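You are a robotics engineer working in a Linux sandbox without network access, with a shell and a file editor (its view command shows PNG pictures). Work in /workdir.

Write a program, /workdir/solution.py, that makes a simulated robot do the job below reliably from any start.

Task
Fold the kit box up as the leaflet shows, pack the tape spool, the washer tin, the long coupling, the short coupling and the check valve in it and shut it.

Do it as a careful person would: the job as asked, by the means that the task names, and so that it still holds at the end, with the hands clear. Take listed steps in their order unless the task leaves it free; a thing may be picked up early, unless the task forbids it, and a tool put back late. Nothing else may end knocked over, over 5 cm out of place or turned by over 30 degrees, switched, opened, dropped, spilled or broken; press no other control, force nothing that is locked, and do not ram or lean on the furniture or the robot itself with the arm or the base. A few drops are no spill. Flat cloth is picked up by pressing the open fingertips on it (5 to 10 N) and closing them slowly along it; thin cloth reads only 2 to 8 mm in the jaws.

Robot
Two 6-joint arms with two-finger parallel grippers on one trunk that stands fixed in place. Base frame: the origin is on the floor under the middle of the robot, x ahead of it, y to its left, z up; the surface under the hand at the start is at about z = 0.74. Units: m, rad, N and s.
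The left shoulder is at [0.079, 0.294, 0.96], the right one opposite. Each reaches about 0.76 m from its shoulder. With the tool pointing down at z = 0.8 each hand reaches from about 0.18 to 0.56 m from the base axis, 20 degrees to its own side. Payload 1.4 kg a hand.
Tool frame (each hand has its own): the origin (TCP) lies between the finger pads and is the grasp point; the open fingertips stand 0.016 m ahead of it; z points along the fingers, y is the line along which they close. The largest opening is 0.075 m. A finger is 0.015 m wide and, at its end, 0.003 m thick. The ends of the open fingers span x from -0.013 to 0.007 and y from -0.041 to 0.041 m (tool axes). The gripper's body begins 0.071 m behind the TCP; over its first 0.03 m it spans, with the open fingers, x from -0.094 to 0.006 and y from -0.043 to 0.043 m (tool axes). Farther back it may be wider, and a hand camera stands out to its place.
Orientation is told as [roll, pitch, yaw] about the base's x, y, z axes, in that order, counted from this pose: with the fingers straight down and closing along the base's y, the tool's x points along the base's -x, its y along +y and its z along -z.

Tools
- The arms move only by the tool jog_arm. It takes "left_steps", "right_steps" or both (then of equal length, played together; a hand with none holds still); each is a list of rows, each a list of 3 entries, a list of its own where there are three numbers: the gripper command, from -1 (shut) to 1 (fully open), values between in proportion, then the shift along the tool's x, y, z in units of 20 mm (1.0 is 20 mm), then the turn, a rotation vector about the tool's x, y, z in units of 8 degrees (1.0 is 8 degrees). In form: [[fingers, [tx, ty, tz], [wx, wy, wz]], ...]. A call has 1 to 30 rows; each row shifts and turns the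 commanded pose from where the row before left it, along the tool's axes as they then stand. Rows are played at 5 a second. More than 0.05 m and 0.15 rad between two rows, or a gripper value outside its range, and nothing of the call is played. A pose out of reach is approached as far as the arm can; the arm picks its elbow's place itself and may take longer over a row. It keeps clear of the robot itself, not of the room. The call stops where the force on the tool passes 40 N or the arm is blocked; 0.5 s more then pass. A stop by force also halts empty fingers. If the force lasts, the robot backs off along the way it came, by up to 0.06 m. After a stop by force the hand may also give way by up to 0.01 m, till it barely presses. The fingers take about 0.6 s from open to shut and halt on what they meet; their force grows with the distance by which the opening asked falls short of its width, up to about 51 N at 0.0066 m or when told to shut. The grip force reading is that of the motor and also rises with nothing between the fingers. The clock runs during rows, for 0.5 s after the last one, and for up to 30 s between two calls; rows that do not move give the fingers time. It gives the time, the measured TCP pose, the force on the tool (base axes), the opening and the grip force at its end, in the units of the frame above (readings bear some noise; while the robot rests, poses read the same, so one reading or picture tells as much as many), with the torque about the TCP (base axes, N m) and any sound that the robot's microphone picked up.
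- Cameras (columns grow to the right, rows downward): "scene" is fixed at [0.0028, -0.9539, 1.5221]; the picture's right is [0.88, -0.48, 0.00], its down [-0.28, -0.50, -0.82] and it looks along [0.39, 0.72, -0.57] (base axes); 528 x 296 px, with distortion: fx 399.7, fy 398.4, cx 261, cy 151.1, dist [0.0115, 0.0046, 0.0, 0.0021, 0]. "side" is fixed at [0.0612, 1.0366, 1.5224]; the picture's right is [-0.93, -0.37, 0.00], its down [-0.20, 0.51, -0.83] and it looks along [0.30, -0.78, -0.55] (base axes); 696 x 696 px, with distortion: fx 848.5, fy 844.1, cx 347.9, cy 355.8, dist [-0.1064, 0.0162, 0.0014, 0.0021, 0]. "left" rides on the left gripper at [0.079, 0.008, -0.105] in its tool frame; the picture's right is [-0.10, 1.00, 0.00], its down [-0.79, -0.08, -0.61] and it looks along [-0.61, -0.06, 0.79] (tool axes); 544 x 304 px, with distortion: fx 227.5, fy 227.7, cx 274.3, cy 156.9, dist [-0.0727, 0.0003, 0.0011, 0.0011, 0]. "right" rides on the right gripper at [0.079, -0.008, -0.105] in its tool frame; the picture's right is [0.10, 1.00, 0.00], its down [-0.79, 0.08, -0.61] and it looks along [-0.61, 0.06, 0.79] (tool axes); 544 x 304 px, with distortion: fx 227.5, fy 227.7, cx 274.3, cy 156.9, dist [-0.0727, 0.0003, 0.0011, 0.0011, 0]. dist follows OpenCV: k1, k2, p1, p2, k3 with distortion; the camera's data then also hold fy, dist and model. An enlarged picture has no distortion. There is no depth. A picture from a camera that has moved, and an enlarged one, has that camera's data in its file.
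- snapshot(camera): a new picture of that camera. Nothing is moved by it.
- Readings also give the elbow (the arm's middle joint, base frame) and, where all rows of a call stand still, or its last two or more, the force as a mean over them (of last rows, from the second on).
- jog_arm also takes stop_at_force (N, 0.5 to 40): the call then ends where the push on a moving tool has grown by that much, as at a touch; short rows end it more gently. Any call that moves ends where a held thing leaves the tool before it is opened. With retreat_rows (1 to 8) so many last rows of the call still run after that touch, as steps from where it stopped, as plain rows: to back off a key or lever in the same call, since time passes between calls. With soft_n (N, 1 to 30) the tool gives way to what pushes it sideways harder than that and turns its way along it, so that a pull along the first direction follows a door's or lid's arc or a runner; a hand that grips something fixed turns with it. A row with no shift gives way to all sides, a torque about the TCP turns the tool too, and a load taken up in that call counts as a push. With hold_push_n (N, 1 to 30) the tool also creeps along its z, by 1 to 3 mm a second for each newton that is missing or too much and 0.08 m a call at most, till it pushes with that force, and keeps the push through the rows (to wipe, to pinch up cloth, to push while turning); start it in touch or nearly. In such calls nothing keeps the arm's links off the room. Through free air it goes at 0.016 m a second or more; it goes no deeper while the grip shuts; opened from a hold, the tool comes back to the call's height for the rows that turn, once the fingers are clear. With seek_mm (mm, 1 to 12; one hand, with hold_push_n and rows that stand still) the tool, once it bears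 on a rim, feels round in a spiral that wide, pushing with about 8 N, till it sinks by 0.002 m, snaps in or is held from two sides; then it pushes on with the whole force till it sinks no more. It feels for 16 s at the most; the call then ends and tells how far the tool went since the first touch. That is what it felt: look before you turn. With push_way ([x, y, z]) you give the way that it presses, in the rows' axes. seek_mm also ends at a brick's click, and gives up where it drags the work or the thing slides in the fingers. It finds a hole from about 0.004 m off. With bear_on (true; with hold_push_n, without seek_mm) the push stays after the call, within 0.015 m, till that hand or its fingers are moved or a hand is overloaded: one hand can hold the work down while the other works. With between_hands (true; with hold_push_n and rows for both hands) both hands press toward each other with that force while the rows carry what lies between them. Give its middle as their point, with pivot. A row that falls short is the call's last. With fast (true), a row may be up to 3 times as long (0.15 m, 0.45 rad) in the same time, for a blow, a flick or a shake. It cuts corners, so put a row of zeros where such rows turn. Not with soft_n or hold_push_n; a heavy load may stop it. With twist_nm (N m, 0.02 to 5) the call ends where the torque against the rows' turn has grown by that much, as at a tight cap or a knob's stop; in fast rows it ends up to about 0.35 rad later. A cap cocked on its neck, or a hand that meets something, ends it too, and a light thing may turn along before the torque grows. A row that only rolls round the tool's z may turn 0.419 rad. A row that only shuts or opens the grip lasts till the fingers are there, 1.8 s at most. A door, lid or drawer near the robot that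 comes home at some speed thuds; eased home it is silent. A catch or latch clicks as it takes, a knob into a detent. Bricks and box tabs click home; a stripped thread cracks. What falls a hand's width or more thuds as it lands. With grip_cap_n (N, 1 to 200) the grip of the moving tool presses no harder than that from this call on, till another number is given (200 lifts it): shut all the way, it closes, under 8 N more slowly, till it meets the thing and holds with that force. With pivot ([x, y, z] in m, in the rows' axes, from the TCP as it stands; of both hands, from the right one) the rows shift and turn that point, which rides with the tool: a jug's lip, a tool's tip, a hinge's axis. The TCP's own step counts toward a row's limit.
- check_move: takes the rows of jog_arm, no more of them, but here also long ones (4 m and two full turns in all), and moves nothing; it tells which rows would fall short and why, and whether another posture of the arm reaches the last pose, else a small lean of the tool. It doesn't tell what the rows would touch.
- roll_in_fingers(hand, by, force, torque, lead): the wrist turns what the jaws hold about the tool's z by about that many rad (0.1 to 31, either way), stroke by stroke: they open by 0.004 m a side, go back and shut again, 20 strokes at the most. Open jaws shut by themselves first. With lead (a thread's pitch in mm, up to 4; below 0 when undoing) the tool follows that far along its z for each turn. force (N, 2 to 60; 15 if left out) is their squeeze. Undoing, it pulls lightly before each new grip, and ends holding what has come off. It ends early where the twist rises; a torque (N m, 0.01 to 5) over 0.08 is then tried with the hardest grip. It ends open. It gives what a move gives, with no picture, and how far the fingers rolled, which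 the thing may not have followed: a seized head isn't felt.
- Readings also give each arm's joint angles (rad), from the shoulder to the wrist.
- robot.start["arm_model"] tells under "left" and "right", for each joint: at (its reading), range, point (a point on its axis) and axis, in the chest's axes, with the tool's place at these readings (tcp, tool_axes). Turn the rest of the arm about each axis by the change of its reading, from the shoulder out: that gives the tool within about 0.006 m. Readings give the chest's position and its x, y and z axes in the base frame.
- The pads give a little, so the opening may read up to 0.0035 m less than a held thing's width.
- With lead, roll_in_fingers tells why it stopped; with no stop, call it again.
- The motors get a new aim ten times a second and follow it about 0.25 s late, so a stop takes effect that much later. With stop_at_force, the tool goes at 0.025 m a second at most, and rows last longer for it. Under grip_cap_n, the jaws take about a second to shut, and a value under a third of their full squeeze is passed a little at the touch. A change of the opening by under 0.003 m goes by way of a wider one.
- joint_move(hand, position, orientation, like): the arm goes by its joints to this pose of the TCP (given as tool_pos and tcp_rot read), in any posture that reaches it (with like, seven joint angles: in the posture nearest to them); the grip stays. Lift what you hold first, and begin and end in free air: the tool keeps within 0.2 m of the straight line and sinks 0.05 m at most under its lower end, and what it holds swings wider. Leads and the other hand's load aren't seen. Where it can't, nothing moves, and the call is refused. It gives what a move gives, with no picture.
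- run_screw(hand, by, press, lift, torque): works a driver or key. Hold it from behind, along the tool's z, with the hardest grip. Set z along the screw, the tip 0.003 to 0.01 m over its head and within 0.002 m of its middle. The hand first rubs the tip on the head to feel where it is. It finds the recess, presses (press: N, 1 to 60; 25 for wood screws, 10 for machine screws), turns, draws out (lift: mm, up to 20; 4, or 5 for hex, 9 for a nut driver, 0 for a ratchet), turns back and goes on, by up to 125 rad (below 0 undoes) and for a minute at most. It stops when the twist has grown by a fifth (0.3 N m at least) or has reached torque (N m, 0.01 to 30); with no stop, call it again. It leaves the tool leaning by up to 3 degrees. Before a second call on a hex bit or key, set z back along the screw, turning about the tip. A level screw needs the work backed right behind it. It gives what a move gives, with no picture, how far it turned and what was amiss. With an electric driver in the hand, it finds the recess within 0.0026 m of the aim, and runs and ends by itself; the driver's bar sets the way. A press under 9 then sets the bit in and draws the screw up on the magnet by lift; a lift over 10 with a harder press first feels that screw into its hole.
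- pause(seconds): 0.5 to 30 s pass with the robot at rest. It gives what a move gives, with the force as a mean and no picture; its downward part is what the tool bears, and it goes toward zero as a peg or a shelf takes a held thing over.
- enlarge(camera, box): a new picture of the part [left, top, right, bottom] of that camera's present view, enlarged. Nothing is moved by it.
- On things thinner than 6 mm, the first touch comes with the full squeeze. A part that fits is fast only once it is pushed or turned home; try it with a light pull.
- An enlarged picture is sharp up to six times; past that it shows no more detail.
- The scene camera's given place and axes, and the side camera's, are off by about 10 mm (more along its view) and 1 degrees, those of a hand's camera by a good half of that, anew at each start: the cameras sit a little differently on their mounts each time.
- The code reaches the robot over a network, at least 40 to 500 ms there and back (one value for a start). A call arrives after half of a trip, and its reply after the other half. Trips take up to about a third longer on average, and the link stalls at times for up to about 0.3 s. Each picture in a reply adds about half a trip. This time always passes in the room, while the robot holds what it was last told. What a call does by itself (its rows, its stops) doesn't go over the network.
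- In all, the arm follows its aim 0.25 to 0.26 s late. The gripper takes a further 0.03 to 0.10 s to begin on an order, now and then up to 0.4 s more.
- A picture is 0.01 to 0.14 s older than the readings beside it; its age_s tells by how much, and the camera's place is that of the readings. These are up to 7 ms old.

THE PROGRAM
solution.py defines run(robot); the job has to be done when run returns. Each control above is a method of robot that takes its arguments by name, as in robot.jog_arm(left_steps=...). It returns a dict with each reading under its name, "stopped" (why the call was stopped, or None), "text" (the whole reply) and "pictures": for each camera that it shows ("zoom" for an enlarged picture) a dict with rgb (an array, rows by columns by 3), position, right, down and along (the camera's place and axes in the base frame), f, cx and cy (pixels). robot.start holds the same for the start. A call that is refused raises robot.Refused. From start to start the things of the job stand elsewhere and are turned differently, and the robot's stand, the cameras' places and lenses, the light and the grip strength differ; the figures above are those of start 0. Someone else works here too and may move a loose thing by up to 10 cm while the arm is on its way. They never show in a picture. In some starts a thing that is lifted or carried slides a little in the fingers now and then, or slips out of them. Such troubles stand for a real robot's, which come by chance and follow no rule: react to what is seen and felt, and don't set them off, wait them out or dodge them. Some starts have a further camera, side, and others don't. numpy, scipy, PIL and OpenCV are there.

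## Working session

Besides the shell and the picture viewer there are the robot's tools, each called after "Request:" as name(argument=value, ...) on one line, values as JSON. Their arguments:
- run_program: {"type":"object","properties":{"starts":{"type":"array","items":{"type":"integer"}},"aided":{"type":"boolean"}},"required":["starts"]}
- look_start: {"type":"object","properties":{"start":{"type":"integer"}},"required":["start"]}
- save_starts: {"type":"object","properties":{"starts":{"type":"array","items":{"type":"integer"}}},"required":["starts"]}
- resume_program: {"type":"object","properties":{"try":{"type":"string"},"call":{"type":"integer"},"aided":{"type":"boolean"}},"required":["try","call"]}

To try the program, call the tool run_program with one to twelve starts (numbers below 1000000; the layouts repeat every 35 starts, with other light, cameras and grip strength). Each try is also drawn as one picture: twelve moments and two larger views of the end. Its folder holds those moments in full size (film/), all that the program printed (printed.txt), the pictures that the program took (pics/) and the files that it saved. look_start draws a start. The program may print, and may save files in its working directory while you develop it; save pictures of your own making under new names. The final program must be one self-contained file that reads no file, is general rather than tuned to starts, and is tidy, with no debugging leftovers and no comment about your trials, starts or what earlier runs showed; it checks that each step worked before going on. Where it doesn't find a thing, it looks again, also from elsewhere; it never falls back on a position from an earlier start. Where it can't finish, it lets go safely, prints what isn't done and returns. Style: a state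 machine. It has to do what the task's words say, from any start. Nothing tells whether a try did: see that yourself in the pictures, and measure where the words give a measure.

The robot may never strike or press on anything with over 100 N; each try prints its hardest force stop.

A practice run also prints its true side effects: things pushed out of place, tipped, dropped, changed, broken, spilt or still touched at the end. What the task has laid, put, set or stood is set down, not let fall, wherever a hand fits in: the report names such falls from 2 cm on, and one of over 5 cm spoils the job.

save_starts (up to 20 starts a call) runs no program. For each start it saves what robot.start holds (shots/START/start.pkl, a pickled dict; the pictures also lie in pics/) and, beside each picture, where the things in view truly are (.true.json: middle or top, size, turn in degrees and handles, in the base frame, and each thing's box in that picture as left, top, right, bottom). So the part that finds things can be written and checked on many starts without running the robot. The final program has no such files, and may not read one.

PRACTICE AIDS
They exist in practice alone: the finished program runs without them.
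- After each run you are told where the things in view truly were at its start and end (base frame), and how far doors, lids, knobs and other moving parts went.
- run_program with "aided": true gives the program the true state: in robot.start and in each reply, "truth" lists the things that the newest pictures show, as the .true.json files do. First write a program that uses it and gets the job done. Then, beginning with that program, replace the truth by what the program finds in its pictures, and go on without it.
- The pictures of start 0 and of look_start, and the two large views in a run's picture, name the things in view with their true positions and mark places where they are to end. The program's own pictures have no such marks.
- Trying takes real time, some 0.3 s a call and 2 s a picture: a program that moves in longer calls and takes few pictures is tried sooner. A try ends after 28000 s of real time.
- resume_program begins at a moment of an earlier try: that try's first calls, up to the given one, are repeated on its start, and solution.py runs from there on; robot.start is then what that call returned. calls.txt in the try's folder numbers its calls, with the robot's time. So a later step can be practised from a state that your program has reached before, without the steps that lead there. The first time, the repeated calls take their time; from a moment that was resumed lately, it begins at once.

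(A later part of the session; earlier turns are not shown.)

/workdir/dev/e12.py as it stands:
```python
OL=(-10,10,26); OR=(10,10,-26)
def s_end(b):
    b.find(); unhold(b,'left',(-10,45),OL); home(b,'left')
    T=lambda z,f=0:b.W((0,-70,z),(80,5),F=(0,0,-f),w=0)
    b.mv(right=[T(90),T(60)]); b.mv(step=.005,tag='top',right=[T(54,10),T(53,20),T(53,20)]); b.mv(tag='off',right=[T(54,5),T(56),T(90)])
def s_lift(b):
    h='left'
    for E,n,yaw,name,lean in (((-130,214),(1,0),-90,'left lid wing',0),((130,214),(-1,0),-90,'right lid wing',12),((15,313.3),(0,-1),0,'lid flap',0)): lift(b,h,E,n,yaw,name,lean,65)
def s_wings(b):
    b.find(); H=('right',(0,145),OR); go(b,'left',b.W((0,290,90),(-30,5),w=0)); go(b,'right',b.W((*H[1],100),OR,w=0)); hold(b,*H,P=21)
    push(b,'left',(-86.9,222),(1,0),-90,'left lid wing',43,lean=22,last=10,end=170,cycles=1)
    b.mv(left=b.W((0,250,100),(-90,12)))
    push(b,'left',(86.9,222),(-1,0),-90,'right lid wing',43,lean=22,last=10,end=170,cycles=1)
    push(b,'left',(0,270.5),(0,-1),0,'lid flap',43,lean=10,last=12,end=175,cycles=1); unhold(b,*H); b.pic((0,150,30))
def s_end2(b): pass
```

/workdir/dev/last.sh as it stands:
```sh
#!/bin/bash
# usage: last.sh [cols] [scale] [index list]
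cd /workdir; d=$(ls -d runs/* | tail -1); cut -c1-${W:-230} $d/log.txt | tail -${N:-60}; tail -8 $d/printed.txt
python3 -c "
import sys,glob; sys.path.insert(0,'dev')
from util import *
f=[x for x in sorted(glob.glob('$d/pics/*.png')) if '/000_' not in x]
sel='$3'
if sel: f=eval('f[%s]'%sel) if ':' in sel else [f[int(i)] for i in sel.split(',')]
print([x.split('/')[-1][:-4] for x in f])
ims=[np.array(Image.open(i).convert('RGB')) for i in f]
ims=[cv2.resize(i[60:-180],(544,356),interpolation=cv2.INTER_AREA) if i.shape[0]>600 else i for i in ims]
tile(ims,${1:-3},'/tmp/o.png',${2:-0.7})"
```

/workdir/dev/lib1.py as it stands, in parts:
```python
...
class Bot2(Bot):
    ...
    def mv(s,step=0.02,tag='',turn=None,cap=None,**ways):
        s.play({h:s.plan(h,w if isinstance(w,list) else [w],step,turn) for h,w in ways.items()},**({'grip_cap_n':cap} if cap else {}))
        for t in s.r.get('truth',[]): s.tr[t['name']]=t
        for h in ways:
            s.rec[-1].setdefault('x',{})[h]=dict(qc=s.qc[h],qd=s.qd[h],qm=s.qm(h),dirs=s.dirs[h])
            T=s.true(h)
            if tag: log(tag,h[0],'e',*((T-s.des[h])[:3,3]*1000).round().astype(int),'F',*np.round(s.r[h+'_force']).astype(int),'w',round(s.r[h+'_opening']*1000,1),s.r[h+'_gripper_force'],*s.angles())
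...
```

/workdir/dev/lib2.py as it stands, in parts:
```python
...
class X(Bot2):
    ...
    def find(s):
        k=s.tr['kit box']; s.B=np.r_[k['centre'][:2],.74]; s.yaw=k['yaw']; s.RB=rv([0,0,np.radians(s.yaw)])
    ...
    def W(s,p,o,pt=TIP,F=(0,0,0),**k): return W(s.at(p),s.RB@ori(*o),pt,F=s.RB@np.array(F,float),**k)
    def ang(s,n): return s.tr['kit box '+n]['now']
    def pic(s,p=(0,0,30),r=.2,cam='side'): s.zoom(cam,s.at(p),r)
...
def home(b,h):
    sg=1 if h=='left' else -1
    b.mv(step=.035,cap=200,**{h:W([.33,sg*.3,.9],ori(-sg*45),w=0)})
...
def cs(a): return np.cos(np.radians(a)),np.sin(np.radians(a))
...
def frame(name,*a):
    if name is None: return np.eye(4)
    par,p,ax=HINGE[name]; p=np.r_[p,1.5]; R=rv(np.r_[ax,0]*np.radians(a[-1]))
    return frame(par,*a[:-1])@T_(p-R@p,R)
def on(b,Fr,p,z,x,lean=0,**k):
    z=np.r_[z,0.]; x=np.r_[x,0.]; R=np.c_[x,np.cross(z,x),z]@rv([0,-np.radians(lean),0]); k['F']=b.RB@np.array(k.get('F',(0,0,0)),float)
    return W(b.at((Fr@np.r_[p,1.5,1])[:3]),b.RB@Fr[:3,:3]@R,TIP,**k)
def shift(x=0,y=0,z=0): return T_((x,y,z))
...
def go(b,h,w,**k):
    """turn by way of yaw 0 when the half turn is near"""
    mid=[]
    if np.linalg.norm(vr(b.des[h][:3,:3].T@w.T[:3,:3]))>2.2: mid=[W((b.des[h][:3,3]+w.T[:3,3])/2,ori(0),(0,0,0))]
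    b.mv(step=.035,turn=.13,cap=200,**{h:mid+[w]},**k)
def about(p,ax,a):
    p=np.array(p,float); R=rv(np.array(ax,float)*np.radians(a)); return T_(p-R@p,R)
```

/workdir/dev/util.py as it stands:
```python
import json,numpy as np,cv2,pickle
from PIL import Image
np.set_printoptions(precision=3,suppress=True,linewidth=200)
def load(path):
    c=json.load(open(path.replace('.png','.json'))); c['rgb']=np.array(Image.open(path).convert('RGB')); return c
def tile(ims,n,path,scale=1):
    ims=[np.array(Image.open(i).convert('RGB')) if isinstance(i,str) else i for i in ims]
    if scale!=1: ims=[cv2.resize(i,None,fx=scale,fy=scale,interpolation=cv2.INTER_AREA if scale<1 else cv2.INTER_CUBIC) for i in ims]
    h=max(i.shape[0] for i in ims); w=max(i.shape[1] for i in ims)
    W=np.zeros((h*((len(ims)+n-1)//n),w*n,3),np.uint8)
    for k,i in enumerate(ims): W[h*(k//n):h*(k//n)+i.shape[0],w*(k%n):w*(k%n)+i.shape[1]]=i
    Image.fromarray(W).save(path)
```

```bash
cd /workdir; W=150 bash dev/last.sh 3 0.7
```

```text
== end
top r e -9 -1 -3 F 2 2 18 w 0.0 43.8 lfe=89.6 iw=94.7 wt=84.4 fw=89.5 ls=88.9 rfe=89.6 rs=90.2 lbe=82.9 rbe=81.3 [0.377, -0.049, 0.742, -2.0, 0]
off r e -1 3 3 F 0 -1 -3 w 0.0 43.8  
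== lift
left lid wing 15 .4 S16 | t8.6 a12.1 w45.1 S14 | t15.7 a19.9 w44.8 S11 | t21.7 a7.1 w17.0 S0 7.1
left lid wing 15 S17 | t22.7 a33.2 w39.4 S16 | t29.3 a40.1 w39.4 S16 | t36.3 a47.2 w39.4 S16 19.6
right lid wing 15  w41.9 S9 | t3.2 a7.5 w40.0 S10 | t9.7 a13.9 w40.0 S9 | t16.8 a1.7 w19.5 S0 2.7
right lid wing 15 an a0.9 w0.0 S5 | tnan a0.9 w0.0 S5 | tnan a0.9 w0.0 S5 | tnan a0.9 w0.0 S4 2.7
right lid wing 17 t0.8 a0.5 w35.5 S1 | t2.5 a1.9 w21.8 S1 3.2
right lid wing 17 t1.1 a0.9 w35.5 S1 | t2.8 a2.2 w21.1 S1 3.2
right lid wing 15 S14 | t22.8 a30.5 w39.0 S13 | t29.4 a37.2 w38.7 S12 | t36.9 a44.8 w38.7 S12 15.9
lid flap 15 8.6 S15 | t9.4 a14.0 w48.3 S11 | t16.4 a21.8 w45.8 S6 | t23.3 a4.1 w11.5 S0 3.9
lid flap 15 S13 | t23.2 a29.9 w39.7 S13 | t30.0 a37.1 w39.7 S13 | t36.8 a44.1 w39.4 S12 17.8
== wings
hold r e -7 -6 -3 F 3 2 18 w 0.0 44.0 lf=17.8 llw=19.6 rlw=15.9 [0.4, -0.029, 0.742, 0.0, 0]
p80 l e -10 0 -2 F -11 -1 2 w 0.0 42.7 llw=57.9 
press l e -4 0 -3 F -6 -2 10 w 0.0 42.7 llw=172.0 
up l e -1 2 -2 F 0 1 -3 w 0.0 43.3 llw=94.0 
p80 l e 0 4 0 F 11 1 -1 w 0.0 42.3 rlw=76.9 [0.401, -0.029, 0.742, 0.0, 0]
press l e -12 6 -1 F 3 2 14 w 0.0 42.7 rlw=172.0 
up l e 0 1 -2 F 1 -1 -3 w 0.0 42.1 rlw=95.4 
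p80 l e -2 5 1 F -1 5 -1 w 0.0 42.5 lf=70.4 
press l e -5 7 -2 F -1 1 14 w 0.0 43.0 lf=172.0 
up l e -2 1 -1 F -1 -1 -3 w 0.0 42.9 lf=94.3 
== end2
solution.py:189: RuntimeWarning: invalid value encountered in scalar divide
  out.append(f"t{np.degrees(np.arcsin((a-c)[2]/ww)):.1f} a{b.ang(name)} w{ww:.1f} S{b.r[h+'_gripper_force']:.0f}")
['157_zoom', '268_zoom']
```

View /tmp/o.png

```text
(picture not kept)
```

```bash
cd /workdir
cat > dev/e13.py <<'EOF'
OL=(-10,10,26); OR=(10,10,-26)
def s_end2(b):
    b.find(); home(b,'right'); h='left'
    P=lambda s,t,z=0,**k:on(b,shift(z=z)@about((0,76.5,1.5),(-1,0,0),t)@frame(('side',-1),s),(-116,-15),(1,0),(0,1),0,**k)
    go(b,h,P(90,0,65,w=50)); b.mv(left=[P(90,0)]); b.mv(cap=200,tag='clamp',left=[P(90,0,w=0)]*4)
    b.mv(tag='t50',left=[P(90,t,F=(0,0,-3)) for t in (5,15,25,35,45)]); b.pic((0,100,30))
    b.mv(tag='back',left=[P(90,t) for t in (40,25,10,0)]+[P(90,0,w=35)]*3+[P(90,0,120)])
def s_shut(b):
    b.find(); a0=b.ang('back wall')
    G=lambda y,z,t=0,f=(0,0),**k:b.W((0,y,z),(0,10,t),F=(0,*f),**k)
    def Q(y,z,t=0,F=(0,0)): return b.W((0,y,z),(0,15,t),F=(0,*F),w=0)
    def A(a,t,f=1.2):
        c,s=cs(a); d=cs(t); return Q(76.5+195*c-22*d[1]+8*d[0],1.5+195*s-22*d[0]-8*d[1],t,F=(-f*s-f*c*.5,f*c*.7))
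    def B(p,f=2,fy=1,r=112):
        c,s=cs(p); return Q(76.5-r*s+4*c,52.5+r*c+2*s,0,F=(-f*c-fy,-f*s))
    go(b,'left',Q(310,150,25)); go(b,'right',G(-73,100,w=45)); b.mv(right=[G(-73,30)]); b.mv(tag='hold',right=[G(-73,30,w=0)]*4+[G(-73,30,f=(0,-10))])
    b.mv(left=[Q(300,70,35),A(a0,35,0)]); b.mv(step=.015,tag='a90',left=[A(a0+8,35),A(45,32),A(60,25),A(75,12),A(90,0)]); b.pic((0,50,50))
    b.mv(tag='b40',left=[B(0),B(20),B(40)])
    b.mv(tag='leave',right=[G(-73,30)]+[G(-73,30,w=30)]*2+[G(-75,62),G(-110,62,-30,w=0),G(-86,25,-30)])
    b.mv(tag='b60',left=[B(50),B(60)]); b.mv(step=.01,tag='b80',left=[B(70),B(80)]); b.pic()
    b.mv(step=.01,tag='flap',right=[G(-95,62,-35),G(-68,62,-35,(3,0)),G(-68,62,-35,(3,0))]); b.pic(); b.mv(tag='back',right=[G(-100,62,-35),G(-86,25,-30)])
    b.mv(step=.01,tag='b90',left=[B(90,4)]); b.mv(step=.01,tag='press',left=[B(90,12,3)]); b.pic()
    b.mv(step=.01,tag='off',left=[B(90),B(80,0,0),B(60,0,0),Q(100,200)]); b.pic((0,50,50))
def s_end3(b): pass
EOF
python3 dev/mk.py e13.py 43 end2
```

```text
runs/043_start13 call 216
dry rows 222 == end2 | == shut | GAP 8.6 rail motor | GAP 7.6 rail rail | == end3
```

```bash
cd /workdir; ls dev runs | head -100
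```

```text
dev:
cal.py
e1.py
e10.py
e11.py
e12.py
e13.py
e2.py
e3.py
e4.py
e5.py
e6.py
e7.py
e8.py
e9.py
hand.py
last.sh
lay.py
lib0.py
lib1.py
lib2.py
mk.py
offs.py
rk.py
util.py

runs:
002_start0
003_start0
004_start13
005_start13
006_start13
007_start13
008_start13
009_start13
010_start13
011_start13
012_start13
013_start13
014_start13
015_start13
016_start13
017_start13
018_start13
019_start13
020_start13
021_start13
022_start13
023_start13
024_start13
025_start13
026_start13
027_start13
028_start13
029_start13
030_start13
031_start13
032_start13
033_start13
034_start13
035_start13
036_start13
037_start13
038_start13
039_start13
040_start13
041_start13
042_start13
043_start13
```

```bash
cd /workdir; cat dev/lib0.py dev/lib1.py
```

```text
import numpy as np, time, pickle, cv2
from scipy.spatial.transform import Rotation as Rot
np.set_printoptions(precision=4,suppress=True,linewidth=200)
R0=np.diag([-1.,1,-1])
LOGF=open('log.txt','w')
def log(*a): print(*a,file=LOGF,flush=True)
def rv(v): return cv2.Rodrigues(np.asarray(v,float))[0]
def vr(R): return Rot.from_matrix(R).as_rotvec()
def T_(p=(0,0,0),R=np.eye(3)):
    T=np.eye(4); T[:3,:3]=R; T[:3,3]=p; return T
def inv(T): return T_(-T[:3,:3].T@T[:3,3],T[:3,:3].T)
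def rpy(r,p,y): return Rot.from_euler('xyz',[r,p,y],degrees=True).as_matrix()@R0
def lerp(A,B,t): return T_(A[:3,3]+(B[:3,3]-A[:3,3])*t, A[:3,:3]@rv(vr(A[:3,:3].T@B[:3,:3])*t))
class Halt(Exception): pass
J6=[0,1,3,4,5,6]
class Kin:
    def __init__(s,start,h):
        m=start['arm_model'][h]; c=np.array([0,0,0.96])
        s.q0=np.array(m['at'])[J6]; s.rng=np.array(m['range'])[J6]
        s.pt=np.array(m['point'])[J6]+c; a=np.array(m['axis'])[J6]; s.ax=a/np.linalg.norm(a,axis=1)[:,None]
        s.T0=T_(np.array(m['tcp'])+c,Rot.from_matrix(np.array(m['tool_axes']).T).as_matrix())
    def fk(s,q,jac=False):
        R=np.eye(3); p=np.zeros(3); A=[];P=[]
        for i in range(6):
            A.append(R@s.ax[i]); P.append(R@s.pt[i]+p)
            Ri=rv(s.ax[i]*(q[i]-s.q0[i])); p=p+R@(s.pt[i]-Ri@s.pt[i]); R=R@Ri
        T=T_(p,R)@s.T0
        if not jac: return T
        A=np.array(A);P=np.array(P)
        return T,np.vstack([np.cross(A,T[:3,3]-P).T,A.T]),P
    def ik(s,T,q):
        q=np.array(q,float)
        for it in range(60):
            C,J,_=s.fk(q,True); e=np.r_[T[:3,3]-C[:3,3],vr(T[:3,:3]@C[:3,:3].T)]
            if np.abs(e).max()<1e-6: break
            d=np.linalg.solve(J.T@J+1e-5*np.eye(6),J.T@e); q=np.clip(q+d/max(1,np.abs(d).max()/0.3),s.rng[:,0],s.rng[:,1])
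        return q,np.abs(e).max()
class Bot:
    def __init__(s,robot):
        s.robot=robot; s.r=robot.start; s.kin={h:Kin(robot.start,h) for h in('left','right')}
        s.cmd={h:s.pose(h) for h in s.kin}; s.grip={h:1. for h in s.kin}; s.rec=[]; s.cams=robot.start['pictures']
    def pose(s,h): return T_(s.r[h+'_tool_pos'],Rot.from_euler('xyz',s.r[h+'_tcp_rot']).as_matrix()@R0)
    def q(s,h): return np.array(s.r[h+'_joint angles'])[J6]
    def play(s,paths,**kw):
        n=max(len(p) for p in paths.values())
        for k in range(0,n,30):
            a={}
            for h,p in paths.items():
                rows=[]
                for i in range(k,min(n,k+30)):
                    T=p[min(i,len(p)-1)]; D=inv(s.cmd[h])@T; s.cmd[h]=T
                    rows.append([float(s.grip[h]),(D[:3,3]/0.02).tolist(),(np.degrees(vr(D[:3,:3]))/8).tolist()])
                a[h+'_steps']=rows
            s.r=s.robot.jog_arm(**a,**kw)
            s.rec.append(dict(kind='move',cmd=dict(s.cmd),r={k:v for k,v in s.r.items() if k not in('pictures',)}))
            if s.r['stopped'] or 'out of reach' in s.r['text']: log('STOP',s.r['stopped'],[l for l in s.r['text'].split('\n') if 'reach' in l]); raise Halt
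        return True
    def line(s,A,B,step=0.025,turn=0.11):
        n=int(max(1,np.ceil(np.linalg.norm(A[:3,3]-B[:3,3])/step),np.ceil(np.linalg.norm(vr(A[:3,:3].T@B[:3,:3]))/turn)))
        return [lerp(A,B,(i+1)/n) for i in range(n)]
    def go(s,step=0.025,**t): return s.play({h:s.line(s.cmd[h],T,step) for h,T in t.items()})
    def keep(s,r,cam):
        p=list(r['pictures'].values())[0]
        s.rec.append(dict(kind='pic',cam=cam,pic=p,r={k:v for k,v in r.items() if k not in('pictures',)})); s.last=r; return p
    def snap(s,cam): return s.keep(s.robot.snapshot(camera=cam),cam)
    def enlarge(s,cam,box): return s.keep(s.robot.enlarge(camera=cam,box=box),cam)
    def zoom(s,cam,P,half):
        c=s.cams[cam]; d=np.array(P)-c['position']; z=d@c['along']; H,W=c['rgb'].shape[:2]
        u=c['cx']+c['f']*(d@c['right'])/z; v=c['cy']+c['f']*(d@c['down'])/z; e=half*c['f']/z; ew=e*W/H
        u=np.clip(u,ew,W-ew); v=np.clip(v,e,H-e)
        return s.enlarge(cam,[int(u-ew),int(v-e),int(u+ew),int(v+e)])
    def save(s): pickle.dump(dict(start=s.robot.start,rec=s.rec),open('rec.pkl','wb'))
    def jgo(s,h,T,step=0.07):
        k=s.kin[h]; q0=k.ik(s.cmd[h],s.q(h))[0]; q,e=k.ik(T,q0)
        if e>1e-3: return False
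        n=2
        while True:
            P=[k.fk(q0+(q-q0)*i/n) for i in range(n+1)]
            if all(len(s.line(a,c,0.03,0.12))==1 for a,c in zip(P,P[1:])): break
            n+=1
        return s.play({h:P[1:]})
DEBUG=0
KP=np.array([80,80,80,10,10,10.])
CAL=dict(left=np.array([21,0,7,-27,43,-51])/1000,right=np.array([-27,19,-13,34,-10.5,60])/1000)
def grav(k,q):
    T,J,P=k.fk(q,True); A=J[3:].T
    ms=[(1,1.4,(P[1]+P[2])/2),(2,1.0,(P[2]+P[3])/2),(3,0.45,(P[3]+P[4])/2),(4,0.4,P[5]),(5,0.7,(T@[-0.04,0,-0.095,1])[:3])]
    return np.array([sum(A[i]@np.cross(c-P[i],[0,0,-9.81*m]) for l,m,c in ms if l>=i) for i in range(6)])
def ori(yaw,lean=0,tilt=0):
    """lean: body toward the camera side; tilt: +y finger lower"""
    return rpy(0,0,yaw)@rv([np.radians(tilt),0,0])@rv([0,-np.radians(lean),0])
class W:
    """waypoint: tool point pt (mm) at P, orientation R, force F exerted at fp (mm), opening w (mm)"""
    def __init__(s,P,R,pt=(0,0,16),F=(0,0,0),fp=None,w=None,M=(0,0,0)):
        s.T=T_(np.array(P)-R@np.array(pt)/1000,R); s.w=w
        s.F=np.r_[F,np.cross(R@np.array(pt if fp is None else fp)/1000,F)+M]
class Bot2(Bot):
    def __init__(s,robot):
        super().__init__(robot); s.qc={h:s.qm(h) for h in s.kin}; s.qd=dict(s.qc); s.dirs={h:np.zeros(6) for h in s.kin}
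        s.des={h:s.true(h) for h in s.kin}; s.tr={}; s.F={h:np.zeros(6) for h in s.kin}; s.w={h:s.r[h+'_opening']*1000 for h in s.kin}
    def qm(s,h): return s.kin[h].ik(s.pose(h),s.q(h))[0]
    def off(s,h,q): return CAL[h]+np.array([0,0,0,.012,0,0])*grav(s.kin[h],q)
    def true(s,h): q=s.qm(h); return s.kin[h].fk(q+s.off(h,q))
    def point(s,h,pt): return (s.true(h)@np.r_[np.array(pt)/1000,1])[:3]
    def plan(s,h,way,step=0.02,turn=None):
        k=s.kin[h]; out=[]; cur=s.cmd[h]; qd=s.qd[h]; first=True; F0=s.F[h]
        for w in way:
            L=s.line(s.des[h],w.T,step,turn or min(.1,step*8))
            if w.w is not None: s.w[h]=w.w
            for i,P in enumerate(L):
                o=s.off(h,qd); q,e=k.ik(P,qd+o)
                if e>2e-3: log('UNREACHABLE',h,P[:3,3],e,q); raise Halt
                q=q-o; d=np.where(np.abs(q-qd)>3e-4,np.sign(q-qd),s.dirs[h]); s.dirs[h]=d
                J=k.fk(q,True)[1]; Fi=F0+(w.F-F0)*(i+1)/len(L); g=grav(k,q); lim=lambda F:F/max(1,np.linalg.norm(J[:3]@(J.T@F/KP))/.118); Fi=lim(Fi)
                fr=((np.array([6,6.5,6.5,19,17,12])+np.array([0,2.1,2.3,3,3,0])*np.abs(g-J.T@Fi))*d+np.array([0,-.42,0,-3,0,0])*g)/1000
                for qc in ([qd+fr+J.T@lim(F0)/KP] if first else [])+[q+fr+J.T@Fi/KP]:
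                    C=k.fk(qc); out+=[(T,s.w[h]) for T in s.line(cur,C,0.045,0.14)]; cur=C; s.qc[h]=qc
                if DEBUG: log("IMP",h,d,np.linalg.solve(J.T,KP*(qc-q)).round(1))
                first=False; qd=q
            s.des[h]=w.T; F0=w.F
        s.qd[h]=qd; s.F[h]=F0; return out+[out[-1]]
    def play(s,paths,**kw):
        n=max(len(p) for p in paths.values())
        for k in range(0,n,30):
            a={}
            for h,p in paths.items():
                rows=[]
                for i in range(k,min(n,k+30)):
                    T,w=p[min(i,len(p)-1)]; D=inv(s.cmd[h])@T; s.cmd[h]=T
                    rows.append([float(np.clip(w/37.5-1,-1,1)),(D[:3,3]/0.02).tolist(),(np.degrees(vr(D[:3,:3]))/8).tolist()])
                a[h+'_steps']=rows
            s.r=s.robot.jog_arm(**a,**kw)
            s.rec.append(dict(kind='move',cmd=dict(s.cmd),r={k:v for k,v in s.r.items() if k not in('pictures',)}))
            x=[l for l in s.r['text'].split('\n') if not l.startswith(('left_','right_','chest','clock')) and 'allow a turn' not in l and 'stops so far' not in l]
            if x: log('   TEXT',x)
            if s.r['stopped']:
                for h in s.kin:
                    s.cmd[h]=s.pose(h); s.qc[h]=s.qd[h]=s.qm(h); s.des[h]=s.true(h); s.F[h]=np.zeros(6)
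                return
            if s.r['stopped'] or 'out of reach' in s.r['text']: raise Halt
    def mv(s,step=0.02,tag='',turn=None,cap=None,**ways):
        s.play({h:s.plan(h,w if isinstance(w,list) else [w],step,turn) for h,w in ways.items()},**({'grip_cap_n':cap} if cap else {}))
        for t in s.r.get('truth',[]): s.tr[t['name']]=t
        for h in ways:
            s.rec[-1].setdefault('x',{})[h]=dict(qc=s.qc[h],qd=s.qd[h],qm=s.qm(h),dirs=s.dirs[h])
            T=s.true(h)
            if tag: log(tag,h[0],'e',*((T-s.des[h])[:3,3]*1000).round().astype(int),'F',*np.round(s.r[h+'_force']).astype(int),'w',round(s.r[h+'_opening']*1000,1),s.r[h+'_gripper_force'],*s.angles())
    def angles(s):
        tr=s.r.get('truth',[])
        return ' '.join(f"{t['name'][8:]}={t['now']}" for t in tr if abs(t.get('now',0))>=1),[t['centre']+[t['yaw'],t['tilt']] for t in tr if t['name']=='kit box']
```

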